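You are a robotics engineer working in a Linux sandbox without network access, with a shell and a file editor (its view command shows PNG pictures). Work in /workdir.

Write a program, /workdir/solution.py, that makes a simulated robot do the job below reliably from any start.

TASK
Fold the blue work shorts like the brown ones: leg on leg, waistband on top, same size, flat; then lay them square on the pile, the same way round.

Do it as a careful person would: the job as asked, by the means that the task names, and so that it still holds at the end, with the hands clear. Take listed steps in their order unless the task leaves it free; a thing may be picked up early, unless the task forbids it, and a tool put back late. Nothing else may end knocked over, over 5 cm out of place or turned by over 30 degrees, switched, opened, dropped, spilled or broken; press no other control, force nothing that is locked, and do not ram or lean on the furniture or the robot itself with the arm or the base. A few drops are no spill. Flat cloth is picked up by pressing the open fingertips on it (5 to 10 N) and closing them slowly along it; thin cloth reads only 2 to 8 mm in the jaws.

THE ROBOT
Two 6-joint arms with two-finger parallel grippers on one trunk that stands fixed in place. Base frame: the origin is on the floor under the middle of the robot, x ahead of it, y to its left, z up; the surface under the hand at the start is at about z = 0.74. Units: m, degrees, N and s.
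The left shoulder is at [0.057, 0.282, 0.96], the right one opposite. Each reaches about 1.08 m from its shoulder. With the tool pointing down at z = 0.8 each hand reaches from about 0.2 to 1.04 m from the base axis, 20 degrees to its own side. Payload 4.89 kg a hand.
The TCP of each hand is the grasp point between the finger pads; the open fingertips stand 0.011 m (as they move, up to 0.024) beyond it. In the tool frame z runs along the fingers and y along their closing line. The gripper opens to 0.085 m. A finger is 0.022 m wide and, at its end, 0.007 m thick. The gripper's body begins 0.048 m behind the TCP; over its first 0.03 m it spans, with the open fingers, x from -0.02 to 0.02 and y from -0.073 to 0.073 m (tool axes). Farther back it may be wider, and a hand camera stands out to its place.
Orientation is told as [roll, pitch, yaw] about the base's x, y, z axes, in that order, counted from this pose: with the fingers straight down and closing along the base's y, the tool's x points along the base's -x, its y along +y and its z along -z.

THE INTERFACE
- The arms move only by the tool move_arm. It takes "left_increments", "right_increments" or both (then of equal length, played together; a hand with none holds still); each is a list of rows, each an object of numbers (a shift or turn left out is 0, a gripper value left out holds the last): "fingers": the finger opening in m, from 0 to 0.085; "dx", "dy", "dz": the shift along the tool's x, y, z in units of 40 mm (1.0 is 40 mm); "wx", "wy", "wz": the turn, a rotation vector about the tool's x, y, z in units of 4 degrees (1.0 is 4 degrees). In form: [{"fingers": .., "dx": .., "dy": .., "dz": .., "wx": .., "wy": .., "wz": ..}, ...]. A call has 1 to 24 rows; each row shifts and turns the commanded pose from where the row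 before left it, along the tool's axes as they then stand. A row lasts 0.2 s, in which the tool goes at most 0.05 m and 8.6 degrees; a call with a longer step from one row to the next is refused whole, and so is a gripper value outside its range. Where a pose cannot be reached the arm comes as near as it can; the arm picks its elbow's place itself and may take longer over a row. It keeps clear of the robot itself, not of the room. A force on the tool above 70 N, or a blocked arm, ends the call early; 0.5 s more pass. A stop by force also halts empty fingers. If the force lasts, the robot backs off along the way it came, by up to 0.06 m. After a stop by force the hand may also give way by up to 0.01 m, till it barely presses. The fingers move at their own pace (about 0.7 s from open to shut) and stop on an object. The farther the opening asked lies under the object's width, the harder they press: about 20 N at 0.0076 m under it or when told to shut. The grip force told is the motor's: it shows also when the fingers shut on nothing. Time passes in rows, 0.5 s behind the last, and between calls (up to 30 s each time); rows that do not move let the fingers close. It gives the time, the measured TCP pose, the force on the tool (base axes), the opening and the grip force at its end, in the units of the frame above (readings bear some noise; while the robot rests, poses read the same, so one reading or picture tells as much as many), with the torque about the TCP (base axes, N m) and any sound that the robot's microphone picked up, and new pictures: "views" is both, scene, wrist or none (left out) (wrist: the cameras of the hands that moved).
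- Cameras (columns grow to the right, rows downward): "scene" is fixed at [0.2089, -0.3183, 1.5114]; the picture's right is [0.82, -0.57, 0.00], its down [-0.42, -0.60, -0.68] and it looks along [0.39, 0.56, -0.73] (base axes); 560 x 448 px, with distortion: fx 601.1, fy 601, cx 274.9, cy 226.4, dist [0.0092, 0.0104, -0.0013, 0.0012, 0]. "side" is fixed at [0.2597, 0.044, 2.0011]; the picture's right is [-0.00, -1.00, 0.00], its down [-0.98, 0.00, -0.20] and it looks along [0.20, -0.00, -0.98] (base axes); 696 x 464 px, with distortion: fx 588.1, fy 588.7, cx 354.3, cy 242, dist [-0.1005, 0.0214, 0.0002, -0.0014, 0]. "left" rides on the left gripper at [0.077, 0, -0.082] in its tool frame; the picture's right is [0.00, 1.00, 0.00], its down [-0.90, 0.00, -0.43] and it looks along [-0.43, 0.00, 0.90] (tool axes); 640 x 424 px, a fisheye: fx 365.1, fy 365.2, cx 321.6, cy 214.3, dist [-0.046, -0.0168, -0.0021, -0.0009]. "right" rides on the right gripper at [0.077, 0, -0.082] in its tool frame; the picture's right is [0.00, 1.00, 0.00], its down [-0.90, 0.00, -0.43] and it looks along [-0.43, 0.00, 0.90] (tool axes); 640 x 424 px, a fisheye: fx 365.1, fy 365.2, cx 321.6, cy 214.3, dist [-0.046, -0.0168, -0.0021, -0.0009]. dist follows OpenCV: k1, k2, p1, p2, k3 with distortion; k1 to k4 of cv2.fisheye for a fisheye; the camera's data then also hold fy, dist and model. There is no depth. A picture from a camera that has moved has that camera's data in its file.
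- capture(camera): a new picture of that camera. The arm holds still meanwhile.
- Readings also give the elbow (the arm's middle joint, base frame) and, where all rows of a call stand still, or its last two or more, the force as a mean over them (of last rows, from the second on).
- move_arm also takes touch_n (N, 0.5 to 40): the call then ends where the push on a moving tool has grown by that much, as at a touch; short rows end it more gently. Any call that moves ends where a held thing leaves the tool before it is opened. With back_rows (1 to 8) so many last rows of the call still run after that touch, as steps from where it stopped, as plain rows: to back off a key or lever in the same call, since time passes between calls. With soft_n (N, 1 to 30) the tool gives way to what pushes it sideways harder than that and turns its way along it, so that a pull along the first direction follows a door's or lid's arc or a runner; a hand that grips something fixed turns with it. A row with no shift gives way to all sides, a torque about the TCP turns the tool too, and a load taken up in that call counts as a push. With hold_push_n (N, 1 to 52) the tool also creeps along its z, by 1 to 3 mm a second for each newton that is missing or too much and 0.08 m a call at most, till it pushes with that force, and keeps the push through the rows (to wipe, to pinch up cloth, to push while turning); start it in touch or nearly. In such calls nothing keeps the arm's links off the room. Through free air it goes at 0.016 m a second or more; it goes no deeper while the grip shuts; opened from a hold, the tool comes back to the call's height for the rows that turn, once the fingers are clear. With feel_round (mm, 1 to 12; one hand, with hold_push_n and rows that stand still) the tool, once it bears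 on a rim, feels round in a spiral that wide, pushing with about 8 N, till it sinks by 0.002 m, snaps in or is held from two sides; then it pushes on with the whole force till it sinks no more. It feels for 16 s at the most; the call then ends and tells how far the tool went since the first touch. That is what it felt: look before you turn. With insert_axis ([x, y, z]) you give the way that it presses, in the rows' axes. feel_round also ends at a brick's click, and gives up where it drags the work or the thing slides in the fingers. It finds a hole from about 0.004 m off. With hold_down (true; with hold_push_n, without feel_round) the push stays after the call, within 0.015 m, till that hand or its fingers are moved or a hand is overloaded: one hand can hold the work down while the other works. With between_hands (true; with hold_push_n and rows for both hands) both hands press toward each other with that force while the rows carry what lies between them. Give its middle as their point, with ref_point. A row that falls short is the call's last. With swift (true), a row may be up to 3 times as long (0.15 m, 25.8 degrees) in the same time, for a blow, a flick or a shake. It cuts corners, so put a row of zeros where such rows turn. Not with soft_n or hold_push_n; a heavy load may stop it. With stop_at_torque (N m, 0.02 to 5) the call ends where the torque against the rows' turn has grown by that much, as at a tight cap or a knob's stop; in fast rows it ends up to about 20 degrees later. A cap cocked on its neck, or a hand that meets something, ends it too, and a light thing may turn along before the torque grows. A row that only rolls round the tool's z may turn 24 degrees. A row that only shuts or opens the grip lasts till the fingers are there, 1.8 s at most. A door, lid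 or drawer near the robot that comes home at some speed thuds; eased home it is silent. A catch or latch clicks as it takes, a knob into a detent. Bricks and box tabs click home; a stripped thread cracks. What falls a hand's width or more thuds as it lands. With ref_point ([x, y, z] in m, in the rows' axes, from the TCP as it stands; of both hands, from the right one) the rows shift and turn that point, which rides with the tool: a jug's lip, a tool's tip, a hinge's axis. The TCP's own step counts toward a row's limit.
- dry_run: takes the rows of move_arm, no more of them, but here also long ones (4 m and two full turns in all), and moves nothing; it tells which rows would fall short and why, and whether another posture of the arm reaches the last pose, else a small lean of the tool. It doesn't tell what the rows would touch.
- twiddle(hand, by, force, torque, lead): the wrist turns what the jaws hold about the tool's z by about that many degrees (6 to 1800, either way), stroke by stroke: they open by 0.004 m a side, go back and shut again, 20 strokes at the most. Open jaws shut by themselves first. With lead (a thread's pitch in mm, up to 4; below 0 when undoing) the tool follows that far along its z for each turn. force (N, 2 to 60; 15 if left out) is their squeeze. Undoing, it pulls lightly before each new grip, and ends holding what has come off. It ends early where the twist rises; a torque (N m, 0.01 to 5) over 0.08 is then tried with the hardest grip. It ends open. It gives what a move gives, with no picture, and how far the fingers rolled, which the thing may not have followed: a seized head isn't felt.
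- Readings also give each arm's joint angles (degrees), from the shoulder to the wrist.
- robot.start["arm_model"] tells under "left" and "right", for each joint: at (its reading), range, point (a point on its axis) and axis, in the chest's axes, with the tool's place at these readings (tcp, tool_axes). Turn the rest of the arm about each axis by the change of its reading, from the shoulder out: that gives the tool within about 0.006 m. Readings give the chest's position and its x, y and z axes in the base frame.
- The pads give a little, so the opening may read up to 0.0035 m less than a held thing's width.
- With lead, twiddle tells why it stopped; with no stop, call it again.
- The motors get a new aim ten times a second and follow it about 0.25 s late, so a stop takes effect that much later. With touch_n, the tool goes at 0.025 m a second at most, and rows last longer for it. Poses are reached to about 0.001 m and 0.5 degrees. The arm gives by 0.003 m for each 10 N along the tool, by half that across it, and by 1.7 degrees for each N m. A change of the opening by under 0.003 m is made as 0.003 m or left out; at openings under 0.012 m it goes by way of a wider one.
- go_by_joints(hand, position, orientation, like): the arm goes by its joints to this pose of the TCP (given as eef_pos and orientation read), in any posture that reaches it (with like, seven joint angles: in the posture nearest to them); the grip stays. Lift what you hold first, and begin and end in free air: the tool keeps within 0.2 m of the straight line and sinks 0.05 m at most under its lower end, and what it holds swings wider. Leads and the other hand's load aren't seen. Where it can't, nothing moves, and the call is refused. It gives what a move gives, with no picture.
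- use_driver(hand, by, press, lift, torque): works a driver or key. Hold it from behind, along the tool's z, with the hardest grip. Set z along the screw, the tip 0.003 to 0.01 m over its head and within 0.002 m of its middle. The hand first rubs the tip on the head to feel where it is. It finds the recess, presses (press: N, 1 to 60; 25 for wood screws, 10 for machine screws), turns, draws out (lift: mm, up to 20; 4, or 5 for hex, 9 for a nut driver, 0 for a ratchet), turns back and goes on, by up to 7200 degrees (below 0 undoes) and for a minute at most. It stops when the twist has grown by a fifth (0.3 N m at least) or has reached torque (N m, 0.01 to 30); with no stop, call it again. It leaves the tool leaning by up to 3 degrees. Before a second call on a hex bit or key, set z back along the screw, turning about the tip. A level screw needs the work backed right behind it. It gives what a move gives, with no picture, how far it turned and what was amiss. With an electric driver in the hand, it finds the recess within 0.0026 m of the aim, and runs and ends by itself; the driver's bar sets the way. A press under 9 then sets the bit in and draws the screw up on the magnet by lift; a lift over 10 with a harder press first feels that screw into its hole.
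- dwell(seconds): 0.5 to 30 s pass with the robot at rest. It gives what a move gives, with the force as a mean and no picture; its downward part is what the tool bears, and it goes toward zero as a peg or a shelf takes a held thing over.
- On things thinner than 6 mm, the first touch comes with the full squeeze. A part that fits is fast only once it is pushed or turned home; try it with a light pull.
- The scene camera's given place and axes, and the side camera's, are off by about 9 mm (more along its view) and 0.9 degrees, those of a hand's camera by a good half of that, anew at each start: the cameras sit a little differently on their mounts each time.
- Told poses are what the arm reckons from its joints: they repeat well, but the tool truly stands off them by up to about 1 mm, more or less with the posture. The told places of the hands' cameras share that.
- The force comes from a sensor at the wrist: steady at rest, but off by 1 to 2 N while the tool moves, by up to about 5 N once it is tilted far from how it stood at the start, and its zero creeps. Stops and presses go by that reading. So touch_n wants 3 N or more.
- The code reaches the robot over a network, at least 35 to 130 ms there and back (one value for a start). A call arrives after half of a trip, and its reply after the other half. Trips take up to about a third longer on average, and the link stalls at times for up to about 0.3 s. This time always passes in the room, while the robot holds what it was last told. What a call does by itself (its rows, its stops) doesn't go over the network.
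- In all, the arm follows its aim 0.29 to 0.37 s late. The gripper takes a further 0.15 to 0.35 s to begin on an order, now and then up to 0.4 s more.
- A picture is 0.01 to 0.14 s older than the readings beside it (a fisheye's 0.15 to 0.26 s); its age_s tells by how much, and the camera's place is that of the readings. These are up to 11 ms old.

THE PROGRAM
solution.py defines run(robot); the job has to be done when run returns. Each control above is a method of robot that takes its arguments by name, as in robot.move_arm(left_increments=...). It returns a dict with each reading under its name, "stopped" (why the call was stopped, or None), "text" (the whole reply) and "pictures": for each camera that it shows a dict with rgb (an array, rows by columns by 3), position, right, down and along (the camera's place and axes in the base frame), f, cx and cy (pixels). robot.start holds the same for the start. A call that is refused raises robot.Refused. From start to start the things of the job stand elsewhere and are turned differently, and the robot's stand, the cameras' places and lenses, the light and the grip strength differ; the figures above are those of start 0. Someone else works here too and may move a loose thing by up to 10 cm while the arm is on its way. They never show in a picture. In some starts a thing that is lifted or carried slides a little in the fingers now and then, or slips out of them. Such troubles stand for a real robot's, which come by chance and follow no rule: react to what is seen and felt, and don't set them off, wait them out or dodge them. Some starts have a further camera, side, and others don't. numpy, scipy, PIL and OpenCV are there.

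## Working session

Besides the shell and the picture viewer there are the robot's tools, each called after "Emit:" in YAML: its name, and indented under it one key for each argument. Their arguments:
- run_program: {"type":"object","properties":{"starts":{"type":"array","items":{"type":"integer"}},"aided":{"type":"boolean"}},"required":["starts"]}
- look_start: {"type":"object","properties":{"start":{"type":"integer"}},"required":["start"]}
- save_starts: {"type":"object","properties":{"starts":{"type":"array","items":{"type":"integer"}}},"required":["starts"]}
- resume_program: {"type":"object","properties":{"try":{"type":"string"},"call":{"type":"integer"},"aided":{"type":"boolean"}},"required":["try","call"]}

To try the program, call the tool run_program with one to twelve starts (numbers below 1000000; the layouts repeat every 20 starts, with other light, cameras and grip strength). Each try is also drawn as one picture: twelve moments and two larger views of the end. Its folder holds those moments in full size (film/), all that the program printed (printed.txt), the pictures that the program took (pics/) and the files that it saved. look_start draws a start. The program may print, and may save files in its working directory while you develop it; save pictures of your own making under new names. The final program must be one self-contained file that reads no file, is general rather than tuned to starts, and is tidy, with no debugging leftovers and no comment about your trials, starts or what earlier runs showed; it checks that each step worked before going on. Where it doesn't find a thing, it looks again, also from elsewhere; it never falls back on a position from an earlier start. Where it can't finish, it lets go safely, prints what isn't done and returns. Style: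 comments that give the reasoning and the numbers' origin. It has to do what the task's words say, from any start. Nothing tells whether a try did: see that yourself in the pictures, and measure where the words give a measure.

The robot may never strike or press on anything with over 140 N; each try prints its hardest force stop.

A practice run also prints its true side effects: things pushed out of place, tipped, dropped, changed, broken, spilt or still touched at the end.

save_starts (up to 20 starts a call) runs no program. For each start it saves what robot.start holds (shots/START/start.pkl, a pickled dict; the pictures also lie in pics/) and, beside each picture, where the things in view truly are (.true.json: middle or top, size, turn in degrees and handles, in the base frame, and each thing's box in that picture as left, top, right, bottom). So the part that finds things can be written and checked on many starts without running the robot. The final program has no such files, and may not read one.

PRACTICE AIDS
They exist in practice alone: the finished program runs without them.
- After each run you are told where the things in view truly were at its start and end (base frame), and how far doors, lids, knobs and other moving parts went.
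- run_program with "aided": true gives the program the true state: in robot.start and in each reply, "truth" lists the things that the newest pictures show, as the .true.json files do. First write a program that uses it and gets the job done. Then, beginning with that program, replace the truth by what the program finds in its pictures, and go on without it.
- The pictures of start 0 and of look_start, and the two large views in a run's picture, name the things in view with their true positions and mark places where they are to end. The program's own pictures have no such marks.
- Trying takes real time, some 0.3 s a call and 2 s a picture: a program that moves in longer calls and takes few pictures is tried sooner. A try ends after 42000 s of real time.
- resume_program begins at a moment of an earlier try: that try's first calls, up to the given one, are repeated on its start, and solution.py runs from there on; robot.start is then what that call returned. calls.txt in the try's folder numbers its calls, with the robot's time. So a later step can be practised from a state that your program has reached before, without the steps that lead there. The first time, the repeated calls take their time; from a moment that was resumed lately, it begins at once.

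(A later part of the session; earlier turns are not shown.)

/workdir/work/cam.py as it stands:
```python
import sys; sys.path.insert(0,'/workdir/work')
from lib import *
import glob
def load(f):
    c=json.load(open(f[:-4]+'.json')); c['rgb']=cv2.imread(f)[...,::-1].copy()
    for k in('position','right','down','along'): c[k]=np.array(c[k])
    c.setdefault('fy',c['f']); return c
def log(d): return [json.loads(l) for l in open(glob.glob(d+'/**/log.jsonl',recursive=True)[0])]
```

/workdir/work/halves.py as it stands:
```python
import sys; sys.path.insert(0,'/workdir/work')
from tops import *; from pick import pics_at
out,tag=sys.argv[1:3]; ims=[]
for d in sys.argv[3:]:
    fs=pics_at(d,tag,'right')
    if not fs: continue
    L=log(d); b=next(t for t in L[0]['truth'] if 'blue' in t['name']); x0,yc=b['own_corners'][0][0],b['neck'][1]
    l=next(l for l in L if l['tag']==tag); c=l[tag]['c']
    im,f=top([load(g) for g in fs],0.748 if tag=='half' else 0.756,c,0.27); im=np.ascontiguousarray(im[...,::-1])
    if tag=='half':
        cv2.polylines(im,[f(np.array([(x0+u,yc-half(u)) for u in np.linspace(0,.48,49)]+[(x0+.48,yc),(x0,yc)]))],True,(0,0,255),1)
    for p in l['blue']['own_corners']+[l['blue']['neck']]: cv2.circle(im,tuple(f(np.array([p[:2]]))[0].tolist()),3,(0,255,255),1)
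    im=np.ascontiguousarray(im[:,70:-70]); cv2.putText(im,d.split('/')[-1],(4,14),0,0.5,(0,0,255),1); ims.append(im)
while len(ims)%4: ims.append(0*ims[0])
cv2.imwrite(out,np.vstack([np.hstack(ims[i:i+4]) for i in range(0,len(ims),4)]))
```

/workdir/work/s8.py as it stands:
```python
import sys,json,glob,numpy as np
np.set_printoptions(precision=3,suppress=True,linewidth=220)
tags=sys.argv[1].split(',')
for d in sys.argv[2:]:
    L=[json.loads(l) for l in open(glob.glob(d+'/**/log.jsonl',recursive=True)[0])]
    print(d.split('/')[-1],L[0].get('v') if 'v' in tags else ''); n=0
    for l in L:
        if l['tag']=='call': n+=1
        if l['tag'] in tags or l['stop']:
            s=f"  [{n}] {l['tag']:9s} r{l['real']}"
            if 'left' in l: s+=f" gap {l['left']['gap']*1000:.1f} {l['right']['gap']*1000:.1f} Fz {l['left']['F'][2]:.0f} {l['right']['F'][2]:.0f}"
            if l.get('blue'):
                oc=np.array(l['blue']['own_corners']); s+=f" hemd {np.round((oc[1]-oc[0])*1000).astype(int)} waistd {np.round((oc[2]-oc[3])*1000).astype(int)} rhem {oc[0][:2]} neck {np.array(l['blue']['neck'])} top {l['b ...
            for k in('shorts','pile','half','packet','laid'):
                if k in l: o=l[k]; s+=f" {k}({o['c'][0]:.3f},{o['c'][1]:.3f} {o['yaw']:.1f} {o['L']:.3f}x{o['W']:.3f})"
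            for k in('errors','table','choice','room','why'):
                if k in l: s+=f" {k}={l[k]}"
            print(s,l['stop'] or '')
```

View /workdir/start0/pics/000_scene.png

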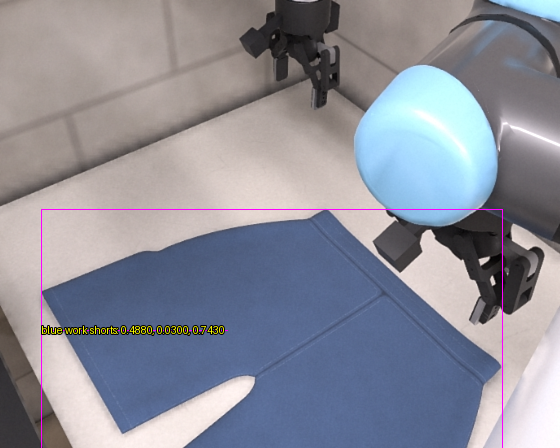

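```bash
cd /workdir; python3 work/tops.py /tmp/end8.png end runs/008_start{0,1,7,9,10,11,12,13,14,17,18}; python3 work/halves.py /tmp/half8.png half runs/008_start{0,1,7,9,10,11,12,13,14,17,18}; python3 work/s8.py v,plan,pinched,arc,swept,stroked,half,packet,done runs/008_start{0,1,7,9,10,11,12,13,14,17,18}; cat start0/pics/000_side.json | head -50; cat shots/0/pics/*side*.true.json
```

```text
008_start0 {'mode': 'repick', 'W3': 0.055, 'd3': 0.04, 'a3': 14, 's3': 1, 'F3': 8}
  [6] plan      r51 choice=[0.025, 0, [-25, -25], [10, -10]] room=0.059270323922889494 
  [11] pinched   r323 gap 4.3 7.7 Fz 2 12 hemd [ -1 611  -1] waistd [ -2 366  -8] rhem [ 0.253 -0.287] neck [0.731 0.033 0.743] top 0.759 table=[0.7426997972804291, 0.7432430336439284] 
  [12] arc       r548 gap 4.3 5.3 Fz 1 1 hemd [-3 87  9] waistd [-25  70  -3] rhem [ 0.254 -0.291] neck [0.725 0.025 0.756] top 0.776 
  [13] swept     r656 gap 29.5 30.0 Fz -0 0 hemd [-10  72  18] waistd [-26  21  23] rhem [ 0.254 -0.291] neck [0.725 0.026 0.754] top 0.772 
  [15] stroked   r714 gap 0.0 0.0 Fz -0 -1 hemd [ 3 25 18] waistd [-26  16  20] rhem [ 0.255 -0.292] neck [0.725 0.026 0.754] top 0.769 
  [20] stroked   r768 gap 0.0 0.0 Fz 0 -0 hemd [ 2 25 18] waistd [-26  16  20] rhem [ 0.255 -0.292] neck [0.725 0.026 0.754] top 0.769 
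  [24] half      r797 gap 0.0 85.2 Fz -0 -1 hemd [ 2 25 18] waistd [-26  16  20] rhem [ 0.255 -0.292] neck [0.725 0.026 0.754] top 0.769 pile(0.453,-0.465 6.5 0.266x0.301) half(0.490,-0.127 0.2 0.485x0.323) 
  [28] plan      r1033 choice=[0.14310221874937937, 20, 15] room=0.11601960182494647 
  [36] packet    r1469 gap 50.4 85.2 Fz -1 -0 hemd [-24  20   0] waistd [-14  32  27] rhem [ 0.658 -0.214] neck [0.711 0.083 0.748] top 0.775 packet(0.576,-0.062 0.2 0.274x0.302) 
  [40] plan      r1598 choice=[0.14689593199112713, 20, -10] room=0.06690521714869552 
  [48] done      r2055 gap 49.9 85.2 Fz -0 -0 hemd [-17  13   5] waistd [-16  27  25] rhem [ 0.556 -0.601] neck [ 0.564 -0.302  0.779] top 0.805 pile(0.453,-0.465 6.5 0.266x0.301) laid(0.453,-0.461 6.5 0.268x0.300) 
008_start1 {'mode': 'hold', 'pat': 10}
  [6] plan      r46 choice=[0.025, -25, [-25, -25], [10, -10]] room=0.05220882014470354 
  [11] pinched   r248 gap 4.0 7.2 Fz 3 12 hemd [  0 605  -2] waistd [  0 358  -8] rhem [ 0.304 -0.286] neck [0.782 0.034 0.742] top 0.761 table=[0.7420992991372284, 0.7428430336439283] 
  [12] arc       r480 gap 4.0 6.4 Fz 1 1 hemd [ 5 63 10] waistd [-19  56  -2] rhem [ 0.303 -0.287] neck [0.78  0.014 0.759] top 0.776 
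  [13] swept     r593 gap 30.1 30.4 Fz 0 0 hemd [ 2 25 23] waistd [-21  21  22] rhem [ 0.306 -0.29 ] neck [0.78  0.012 0.759] top 0.774 
  [15] stroked   r663 gap 0.0 0.0 Fz 0 0 hemd [ 8 -1 15] waistd [-24  -4  21] rhem [ 0.306 -0.29 ] neck [0.78  0.011 0.76 ] top 0.774 
  [23] stroked   r812 gap 0.0 0.0 Fz 0 0 hemd [ 8  0 15] waistd [-25  -5  20] rhem [ 0.304 -0.29 ] neck [0.78  0.011 0.76 ] top 0.773 
  [27] half      r843 gap 0.0 85.1 Fz 0 0 hemd [ 8  0 15] waistd [-25  -5  20] rhem [ 0.304 -0.29 ] neck [0.78  0.011 0.76 ] top 0.773 pile(0.462,-0.520 19.8 0.266x0.303) half(0.547,-0.135 0.8 0.484x0.309) 
  [31] plan      r1123 choice=[0.14289416574709884, 20, 15] room=0.10293037734195709 
  [34] plan      r1470 choice=[0.14289416574709884, 20, -25] room=0.07494175037887624 
  [42] done      r1977 gap 50.4 85.1 Fz 0 0 hemd [-17  -3 -11] waistd [-5  4 22] rhem [ 0.567 -0.646] neck [ 0.534 -0.345  0.786] top 0.81 pile(0.462,-0.520 19.8 0.266x0.303) laid(0.455,-0.527 19.8 0.275x0.301) 
008_start7 {'EDGE_OPENING': 0.03}
  [6] plan      r45 choice=[0.025, 0, [-25, -25], [0, 0]] room=0.05573109200550106 
  [11] pinched   r453 gap 2.3 6.3 Fz 11 10 hemd [  9 615  10] waistd [ -2 369  -8] rhem [ 0.253 -0.287] neck [0.73  0.034 0.742] top 0.756 table=[0.742099845361221, 0.7418997014752596] 
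  [12] arc       r656 gap 2.0 6.3 Fz 0 0 hemd [ 7 50 23] waistd [-5 41  2] rhem [ 0.253 -0.287] neck [0.732 0.019 0.755] top 0.774 
  [13] swept     r743 gap 30.0 30.4 Fz -1 -0 hemd [ 3 44 20] waistd [-8  6 25] rhem [ 0.253 -0.287] neck [0.733 0.016 0.755] top 0.773 
  [15] stroked   r800 gap 0.0 0.0 Fz -1 -0 hemd [2 3 3] waistd [-7 -6 18] rhem [ 0.256 -0.304] neck [0.725 0.009 0.76 ] top 0.765 
  [20] stroked   r864 gap 0.0 0.0 Fz -0 -1 hemd [2 3 3] waistd [-7 -6 18] rhem [ 0.256 -0.304] neck [0.725 0.009 0.76 ] top 0.765 
  [24] half      r897 gap 0.0 85.1 Fz -0 0 hemd [2 3 3] waistd [-7 -6 18] rhem [ 0.256 -0.304] neck [0.725 0.009 0.76 ] top 0.765 pile(0.431,-0.512 10.2 0.264x0.302) half(0.489,-0.141 0.0 0.476x0.312) 
  [28] plan      r1147 choice=[0.14186263269784846, 20, -20] room=0.06386651594198292 
  [36] done      r1619 gap 50.2 85.1 Fz -0 0 hemd [-51   4  -6] waistd [ -1 -10  22] rhem [ 0.52 -0.64] neck [ 0.527 -0.342  0.789] top 0.82 pile(0.431,-0.512 10.2 0.264x0.302) laid(0.424,-0.506 10.2 0.270x0.297) 
008_start9 {'mode': 'repick', 'W3': 0.065, 'd3': 0.05, 'a3': 14, 's3': 1, 'F3': 12}
  [6] plan      r51 choice=[0.025, 0, [-25, -10], [30, 10]] room=0.04209670289390704 
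  [11] pinched   r439 gap 6.0 8.3 Fz 2 12 hemd [ -5 608  -1] waistd [ -1 360  -7] rhem [ 0.355 -0.285] neck [0.833 0.034 0.742] top 0.759 table=[0.7423001103946023, 0.741724690822593] 
  [12] arc       r641 gap 6.0 8.1 Fz 0 0 hemd [-5 59  6] waistd [-4 39  1] rhem [ 0.355 -0.286] neck [0.832 0.004 0.762] top 0.772 
  [13] swept     r738 gap 29.9 29.9 Fz -1 0 hemd [ 1  0 26] waistd [ -9 -23  13] rhem [ 0.356 -0.286] neck [0.833 0.    0.763] top 0.768 
  [15] stroked   r799 gap 0.0 0.0 Fz -1 0 hemd [  3 -14   8] waistd [ -8 -24  11] rhem [ 0.356 -0.286] neck [0.833 0.    0.763] top 0.764 
  [20] stroked   r848 gap 0.0 0.0 Fz 0 -0 hemd [  3 -14   8] waistd [ -8 -23  11] rhem [ 0.356 -0.286] neck [0.833 0.    0.763] top 0.764 
  [24] half      r880 gap 0.0 85.3 Fz 0 -0 hemd [  3 -14   8] waistd [ -8 -23  11] rhem [ 0.356 -0.286] neck [0.833 0.    0.763] top 0.764 pile(0.476,-0.469 6.5 0.264x0.301) half(0.600,-0.138 0.0 0.478x0.310) 
  [28] plan      r1200 choice=[0.14184136083746213, 20, 15] room=0.10043955416782174 
  [36] packet    r1603 gap 50.4 85.3 Fz -0 0 hemd [-26 -16  -2] waistd [  1 -15  21] rhem [ 0.647 -0.224] neck [0.703 0.055 0.76 ] top 0.776 packet(0.571,-0.081 0.0 0.272x0.304) 
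  [40] plan      r1745 choice=[0.14600000000000016, 20, 0] room=0.07106919228325706 
  [48] done      r2182 gap 50.4 85.3 Fz 0 0 hemd [-9 -8 -7] waistd [  3 -16  20] rhem [ 0.572 -0.614] neck [ 0.605 -0.326  0.792] top 0.807 pile(0.476,-0.469 6.5 0.264x0.301) laid(0.487,-0.470 6.5 0.271x0.302) 
008_start10 {'mode': 'hold', 'EDGE_INSET': 0.002}
  [6] plan      r47 choice=[0.025, -25, [-15, 0], [40, 20]] room=0.0552616591383843 
  [11] pinched   r426 gap 5.6 7.6 Fz 6 10 hemd [  2 603  -3] waistd [ -2 359  -8] rhem [ 0.355 -0.234] neck [0.834 0.084 0.742] top 0.761 table=[0.741678548696576, 0.7412813840271635] 
  [12] arc       r617 gap 4.8 7.6 Fz 0 0 hemd [20 69  7] waistd [ 0 61 -1] rhem [ 0.353 -0.232] neck [0.839 0.07  0.745] top 0.772 
  [13] swept     r716 gap 30.0 29.5 Fz -1 -0 hemd [12 38 21] waistd [ 1 24 20] rhem [ 0.363 -0.253] neck [0.835 0.06  0.746] top 0.768 
  [15] stroked   r773 gap 0.0 0.0 Fz -1 -0 hemd [12 13 20] waistd [ 1 23 19] rhem [ 0.362 -0.253] neck [0.837 0.055 0.747] top 0.767 
  [20] stroked   r824 gap 0.0 0.0 Fz -1 -0 hemd [12 13 20] waistd [ 1 23 19] rhem [ 0.362 -0.253] neck [0.837 0.055 0.747] top 0.767 
  [24] half      r856 gap 0.0 85.3 Fz -0 0 hemd [12 13 20] waistd [ 1 23 19] rhem [ 0.362 -0.253] neck [0.837 0.055 0.747] top 0.767 pile(0.568,-0.434 -6.2 0.268x0.304) half(0.600,-0.082 0.2 0.483x0.313) 
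  [28] call      r1002 gap 23.9 33.6 Fz 4 3 hemd [12 13 19] waistd [ 0 23 19] rhem [ 0.383 -0.252] neck [0.814 0.058 0.746] top 0.779 stopped in row 11 (right hand): the held thing left the tool; the commanded pose is now the measured one
  [29] plan      r1095 choice=[0.14406411761536392, 20, 15] room=0.10254786514192546 
  [32] plan      r1389 choice=[0.14406411761536392, 40, 15] room=0.1025478651419254 
  [40] done      r1848 gap 50.0 85.3 Fz -1 -1 hemd [-18  19   2] waistd [ 6 22 19] rhem [ 0.624 -0.6  ] neck [ 0.712 -0.307  0.78 ] top 0.809 pile(0.568,-0.434 -6.2 0.268x0.304) laid(0.562,-0.430 -6.2 0.275x0.303) 
008_start11 {'EDGE_FORCE': 7.0}
  [6] plan      r51 choice=[0.025, 0, [-25, -10], [30, 10]] room=0.06815946085966582 
  [11] pinched   r239 gap 2.4 7.7 Fz 8 7 hemd [  4 605   9] waistd [ -1 361  -8] rhem [ 0.252 -0.187] neck [0.731 0.132 0.742] top 0.759 table=[0.7412992659275469, 0.742733300533693] 
  [12] arc       r439 gap 2.4 7.3 Fz 0 0 hemd [ 2 74 20] waistd [-2 60  0] rhem [ 0.252 -0.187] neck [0.732 0.125 0.75 ] top 0.781 
  [13] swept     r556 gap 30.4 30.4 Fz -0 0 hemd [ 1 71 10] waistd [-4 22 23] rhem [ 0.252 -0.186] neck [0.734 0.119 0.75 ] top 0.779 
  [15] stroked   r627 gap 0.0 0.0 Fz 0 0 hemd [ 1 70 11] waistd [-5 20 23] rhem [ 0.252 -0.186] neck [0.734 0.119 0.75 ] top 0.778 
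  [20] stroked   r700 gap 0.0 0.0 Fz 0 -0 hemd [ 1 58 21] waistd [-4 15 21] rhem [ 0.252 -0.186] neck [0.734 0.118 0.752] top 0.776 
  [24] half      r734 gap 0.0 85.1 Fz -0 0 hemd [ 1 58 21] waistd [-4 15 21] rhem [ 0.252 -0.186] neck [0.734 0.118 0.752] top 0.776 pile(0.392,-0.376 -8.2 0.266x0.302) half(0.491,-0.025 0.0 0.484x0.308) 
  [28] plan      r963 choice=[0.14301452064169606, 20, -15] room=0.06741852500541035 
  [36] done      r1470 gap 50.0 85.1 Fz -0 0 hemd [-30  36   2] waistd [ 3 14 21] rhem [ 0.441 -0.534] neck [ 0.54  -0.247  0.779] top 0.807 pile(0.392,-0.376 -8.2 0.266x0.302) laid(0.380,-0.372 -8.2 0.279x0.296) 
008_start12 {'mode': 'repick', 'W3': 0.05, 'd3': 0.045, 'a3': 0, 's3': 0.5, 'F3': 12, 'pat': 25}
  [6] plan      r49 choice=[0.025, -25, [-25, -10], [30, 10]] room=0.0564377895956874 
  [11] pinched   r498 gap 8.2 6.6 Fz 8 11 hemd [  2 601  -2] waistd [  2 362  -6] rhem [ 0.303 -0.234] neck [0.783 0.083 0.743] top 0.763 table=[0.7408992991372284, 0.7424333320620877] 
  [12] arc       r675 gap 5.5 6.6 Fz 0 -0 hemd [10 63  6] waistd [ 3 56 -2] rhem [ 0.303 -0.234] neck [0.784 0.066 0.756] top 0.773 
  [13] swept     r766 gap 29.6 29.6 Fz 0 -1 hemd [ 6 44 11] waistd [ 4 32 24] rhem [ 0.299 -0.229] neck [0.794 0.036 0.756] top 0.772 
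  [15] stroked   r813 gap 0.0 0.0 Fz 0 -1 hemd [14 -3 15] waistd [ 2  9 26] rhem [ 0.298 -0.229] neck [0.794 0.036 0.757] top 0.773 
  [24] stroked   r948 gap 0.0 0.0 Fz 0 -0 hemd [13 -5 14] waistd [ 3 10 25] rhem [ 0.297 -0.227] neck [0.795 0.037 0.756] top 0.773 
  [28] half      r976 gap 0.0 85.0 Fz -0 0 hemd [13 -5 14] waistd [ 3 10 25] rhem [ 0.297 -0.227] neck [0.795 0.037 0.756] top 0.773 pile(0.541,-0.429 19.8 0.265x0.302) half(0.550,-0.078 0.5 0.496x0.290) 
  [32] call      r1112 gap 31.2 41.3 Fz 4 2 hemd [14 -4 15] waistd [ 3 10 25] rhem [ 0.316 -0.231] neck [0.779 0.035 0.76 ] top 0.775 stopped in row 10 (right hand): the held thing left the tool; the commanded pose is now the measured one
  [33] plan      r1195 choice=[0.14242965390861811, 20, 15] room=0.08710977178469201 
  [41] packet    r1640 gap 49.5 85.0 Fz 0 0 hemd [-52  -9  -3] waistd [10 14 29] rhem [ 0.668 -0.157] neck [0.72  0.096 0.757] top 0.779 packet(0.580,-0.018 0.5 0.283x0.290) 
  [45] plan      r1797 choice=[0.1514775555945619, 20, 5] room=0.06796632269224831 
  [53] done      r2182 gap 49.9 84.6 Fz 0 -0 hemd [-22 -19  -7] waistd [ 1 10 32] rhem [ 0.684 -0.527] neck [ 0.646 -0.279  0.79 ] top 0.811 pile(0.541,-0.429 19.8 0.265x0.302) laid(0.552,-0.424 19.8 0.279x0.287) 
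008_start13 {'mode': 'repick', 'W3': 0.05, 'd3': 0.03, 'a3': 18, 's3': 1, 'F3': 5}
  [6] plan      r47 choice=[0.025, -25, [-25, -25], [10, -10]] room=0.0523646171655836 
  [11] pinched   r240 gap 5.6 7.3 Fz 5 10 hemd [ -1 607  -2] waistd [ -1 360  -8] rhem [ 0.303 -0.286] neck [0.781 0.034 0.742] top 0.759 table=[0.7411007433211338, 0.7427553839364495] 
  [12] arc       r462 gap 5.3 7.3 Fz 0 0 hemd [ 1 65 11] waistd [-22  49   0] rhem [ 0.304 -0.289] neck [0.776 0.019 0.758] top 0.778 
  [13] swept     r576 gap 30.0 30.0 Fz 0 -0 hemd [ 4 16 27] waistd [-21   5  20] rhem [ 0.304 -0.29 ] neck [0.776 0.019 0.758] top 0.769 
  [15] stroked   r645 gap 0.0 0.0 Fz 0 -1 hemd [ 4 -3  6] waistd [-19  -2  13] rhem [ 0.304 -0.291] neck [0.776 0.015 0.759] top 0.767 
  [20] stroked   r723 gap 0.0 0.0 Fz -0 -1 hemd [ 4 -3  2] waistd [-18  -3  12] rhem [ 0.304 -0.291] neck [0.776 0.013 0.761] top 0.767 
  [24] half      r758 gap 0.0 84.8 Fz 1 -0 hemd [ 4 -3  2] waistd [-18  -3  12] rhem [ 0.304 -0.291] neck [0.776 0.013 0.761] top 0.767 pile(0.504,-0.501 -7.2 0.270x0.305) half(0.534,-0.138 0.5 0.492x0.310) 
  [28] plan      r931 choice=[0.14516873637200847, 20, 15] room=0.09882839504775753 
  [36] packet    r1413 gap 50.5 85.1 Fz -0 -0 hemd [-17  -1   4] waistd [-5 -1 25] rhem [ 0.634 -0.223] neck [0.705 0.081 0.761] top 0.785 packet(0.565,-0.072 0.5 0.283x0.304) 
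  [40] plan      r1668 choice=[0.15160563143229633, 50, 10] room=0.07282409636303042 
  [48] done      r2113 gap 50.2 84.8 Fz 0 -0 hemd [-16   0   4] waistd [-6 -1 25] rhem [ 0.551 -0.669] neck [ 0.669 -0.377  0.792] top 0.806 pile(0.504,-0.501 -7.2 0.270x0.305) laid(0.507,-0.509 -7.2 0.286x0.309) 
008_start14 {}
  [6] plan      r50 choice=[0.025, 0, [-25, -25], [10, -10]] room=0.05497479759142062 
  [11] pinched   r289 gap 4.6 8.4 Fz 1 16 hemd [ -3 607  -1] waistd [ -2 363  -8] rhem [ 0.254 -0.286] neck [0.731 0.035 0.742] top 0.758 table=[0.7425993987661721, 0.7430429256812107] 
  [12] arc       r519 gap 4.6 5.3 Fz -1 0 hemd [-7 71 10] waistd [-26  50  -3] rhem [ 0.255 -0.289] neck [0.727 0.007 0.763] top 0.775 
  [13] swept     r630 gap 29.7 30.4 Fz -1 0 hemd [-12  60  17] waistd [-26  18  22] rhem [ 0.251 -0.288] neck [ 0.735 -0.021  0.762] top 0.771 
  [15] stroked   r694 gap 0.0 0.0 Fz -2 0 hemd [ 0  3 15] waistd [-28  -1  23] rhem [ 0.249 -0.295] neck [ 0.733 -0.021  0.763] top 0.772 
  [20] stroked   r753 gap 0.0 0.0 Fz -0 -0 hemd [ 0  3 15] waistd [-28  -1  23] rhem [ 0.249 -0.295] neck [ 0.733 -0.021  0.763] top 0.772 
  [24] half      r786 gap 0.0 85.1 Fz -0 0 hemd [ 0  3 15] waistd [-28  -1  23] rhem [ 0.249 -0.295] neck [ 0.733 -0.021  0.763] top 0.772 pile(0.453,-0.528 20.2 0.266x0.302) half(0.493,-0.143 0.0 0.488x0.308) 
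  [28] plan      r1002 choice=[0.14318731846208813, 20, -25] room=0.06265086005989567 
  [36] done      r1502 gap 50.0 85.1 Fz -0 1 hemd [-20   8 -11] waistd [-17   3  27] rhem [ 0.568 -0.633] neck [ 0.534 -0.364  0.794] top 0.806 pile(0.453,-0.528 20.2 0.266x0.302) laid(0.447,-0.530 20.2 0.280x0.286) 
008_start17 {'pat': 10}
  [6] plan      r50 choice=[0.025, -25, [-25, -25], [10, -10]] room=0.05268461804645285 
  [11] pinched   r268 gap 4.7 8.5 Fz 5 11 hemd [ -1 606  -1] waistd [  0 363  -7] rhem [ 0.303 -0.287] neck [0.781 0.033 0.742] top 0.759 table=[0.741599845361221, 0.7429212294522965] 
  [12] arc       r485 gap 4.5 8.0 Fz 1 -1 hemd [-2 67 11] waistd [-24  50   0] rhem [ 0.304 -0.29 ] neck [0.777 0.015 0.759] top 0.776 
  [13] swept     r607 gap 30.5 30.0 Fz 1 -0 hemd [-6 51 19] waistd [-24   6  22] rhem [ 0.304 -0.29 ] neck [0.777 0.012 0.759] top 0.772 
  [15] stroked   r671 gap 0.0 0.0 Fz 1 -1 hemd [ 3  2 15] waistd [-24  -6  17] rhem [ 0.304 -0.291] neck [0.777 0.011 0.76 ] top 0.77 
  [23] stroked   r825 gap 0.0 0.0 Fz -0 -1 hemd [ 3  2 15] waistd [-24  -5  17] rhem [ 0.302 -0.29 ] neck [0.777 0.011 0.76 ] top 0.769 
  [27] half      r856 gap 0.0 84.8 Fz -0 0 hemd [ 3  2 15] waistd [-24  -5  17] rhem [ 0.302 -0.29 ] neck [0.777 0.011 0.76 ] top 0.769 pile(0.556,-0.485 -25.8 0.265x0.299) half(0.538,-0.123 0.2 0.478x0.305) 
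  [31] plan      r1102 choice=[0.1226018348507983, 60, 10] room=0.06948393109397219 
  [39] done      r1557 gap 49.5 85.3 Fz -0 0 hemd [-10   8 -11] waistd [-5  5 23] rhem [ 0.532 -0.648] neck [ 0.739 -0.422  0.797] top 0.813 pile(0.556,-0.485 -25.8 0.265x0.299) laid(0.549,-0.482 -25.8 0.283x0.297) 
008_start18 {'mode': 'hold', 'pat': 25}
  [6] plan      r51 choice=[0.025, 0, [-25, -10], [30, 10]] room=0.06552448392499724 
  [11] pinched   r261 gap 4.0 6.1 Fz 6 11 hemd [  2 606  -2] waistd [  1 362  -1] rhem [ 0.252 -0.184] neck [0.733 0.131 0.743] top 0.759 table=[0.7416005785335997, 0.7429334266471754] 
  [12] arc       r501 gap 4.0 5.8 Fz 0 2 hemd [ 1 61  5] waistd [-4 53  6] rhem [ 0.251 -0.184] neck [0.733 0.112 0.758] top 0.775 
  [13] swept     r633 gap 29.9 30.2 Fz -0 0 hemd [-2 37 17] waistd [-4 44 24] rhem [ 0.244 -0.177] neck [0.747 0.067 0.758] top 0.772 
  [15] stroked   r707 gap 0.0 0.0 Fz -0 1 hemd [ 4 -9 10] waistd [-6 16 30] rhem [ 0.243 -0.176] neck [0.747 0.066 0.758] top 0.778 
  [23] stroked   r860 gap 0.0 0.0 Fz -0 -0 hemd [ 4 -9 10] waistd [-5 16 30] rhem [ 0.241 -0.175] neck [0.748 0.067 0.758] top 0.778 
  [27] half      r893 gap 0.0 85.3 Fz -0 1 hemd [ 4 -9 10] waistd [-5 16 30] rhem [ 0.241 -0.175] neck [0.748 0.067 0.758] top 0.778 pile(0.421,-0.371 -6.2 0.260x0.299) half(0.493,-0.036 0.0 0.496x0.286) 
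  [31] plan      r1189 choice=[0.14007403453185358, 20, 15] room=0.0926314074018727 
  [34] plan      r1576 choice=[0.14007403453185358, 20, -10] room=0.07621324755343764 
  [42] done      r2053 gap 50.4 85.0 Fz -0 0 hemd [-44  19   1] waistd [-4  3 33] rhem [ 0.495 -0.515] neck [ 0.566 -0.28   0.791] top 0.812 pile(0.421,-0.371 -6.2 0.260x0.299) laid(0.412,-0.368 -6.2 0.272x0.283) 
{"position": [0.2597, 0.044, 2.0011], "right": [-0.0016, -1.0, 0.0], "down": [-0.9801, 0.0015, -0.1984], "along": [0.1984, -0.0003, -0.9801], "f": 588.1, "cx": 354.3, "cy": 242.0, "fy": 588.7, "dist": [-0.1005, 0.0214, 0.0002, -0.0014, 0], "model": "radial", "age_s": 0.022}{"time_s": 0.0, "things": [{"name": "blue work shorts", "centre": [0.488, 0.03, 0.743], "corners": [[0.25, 0.347, 0.746], [0.25, -0.287, 0.746], [0.729, -0.165, 0.75], [0.73, 0.229, 0.746]], "top_z": 0.757, "own_corners": [[0.25, -0.287, 0.746], [0.25, 0.347, 0.746], [0.73, 0.229, 0.746], [0.729, -0.165, 0.75]], "lies_open": 1.0, "neck": [0.73, 0.03, 0.743], "box": [204, 149, 506, 367]}, {"name": "folded brown shorts", "centre": [0.454, -0.467, 0.764], "size": [0.317, 0.278, 0.016], "yaw": -83.0, "tilt": 0, "foot_top_z": [0.756, 0.772], "box": [510, 217, 648, 340]}]}
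```

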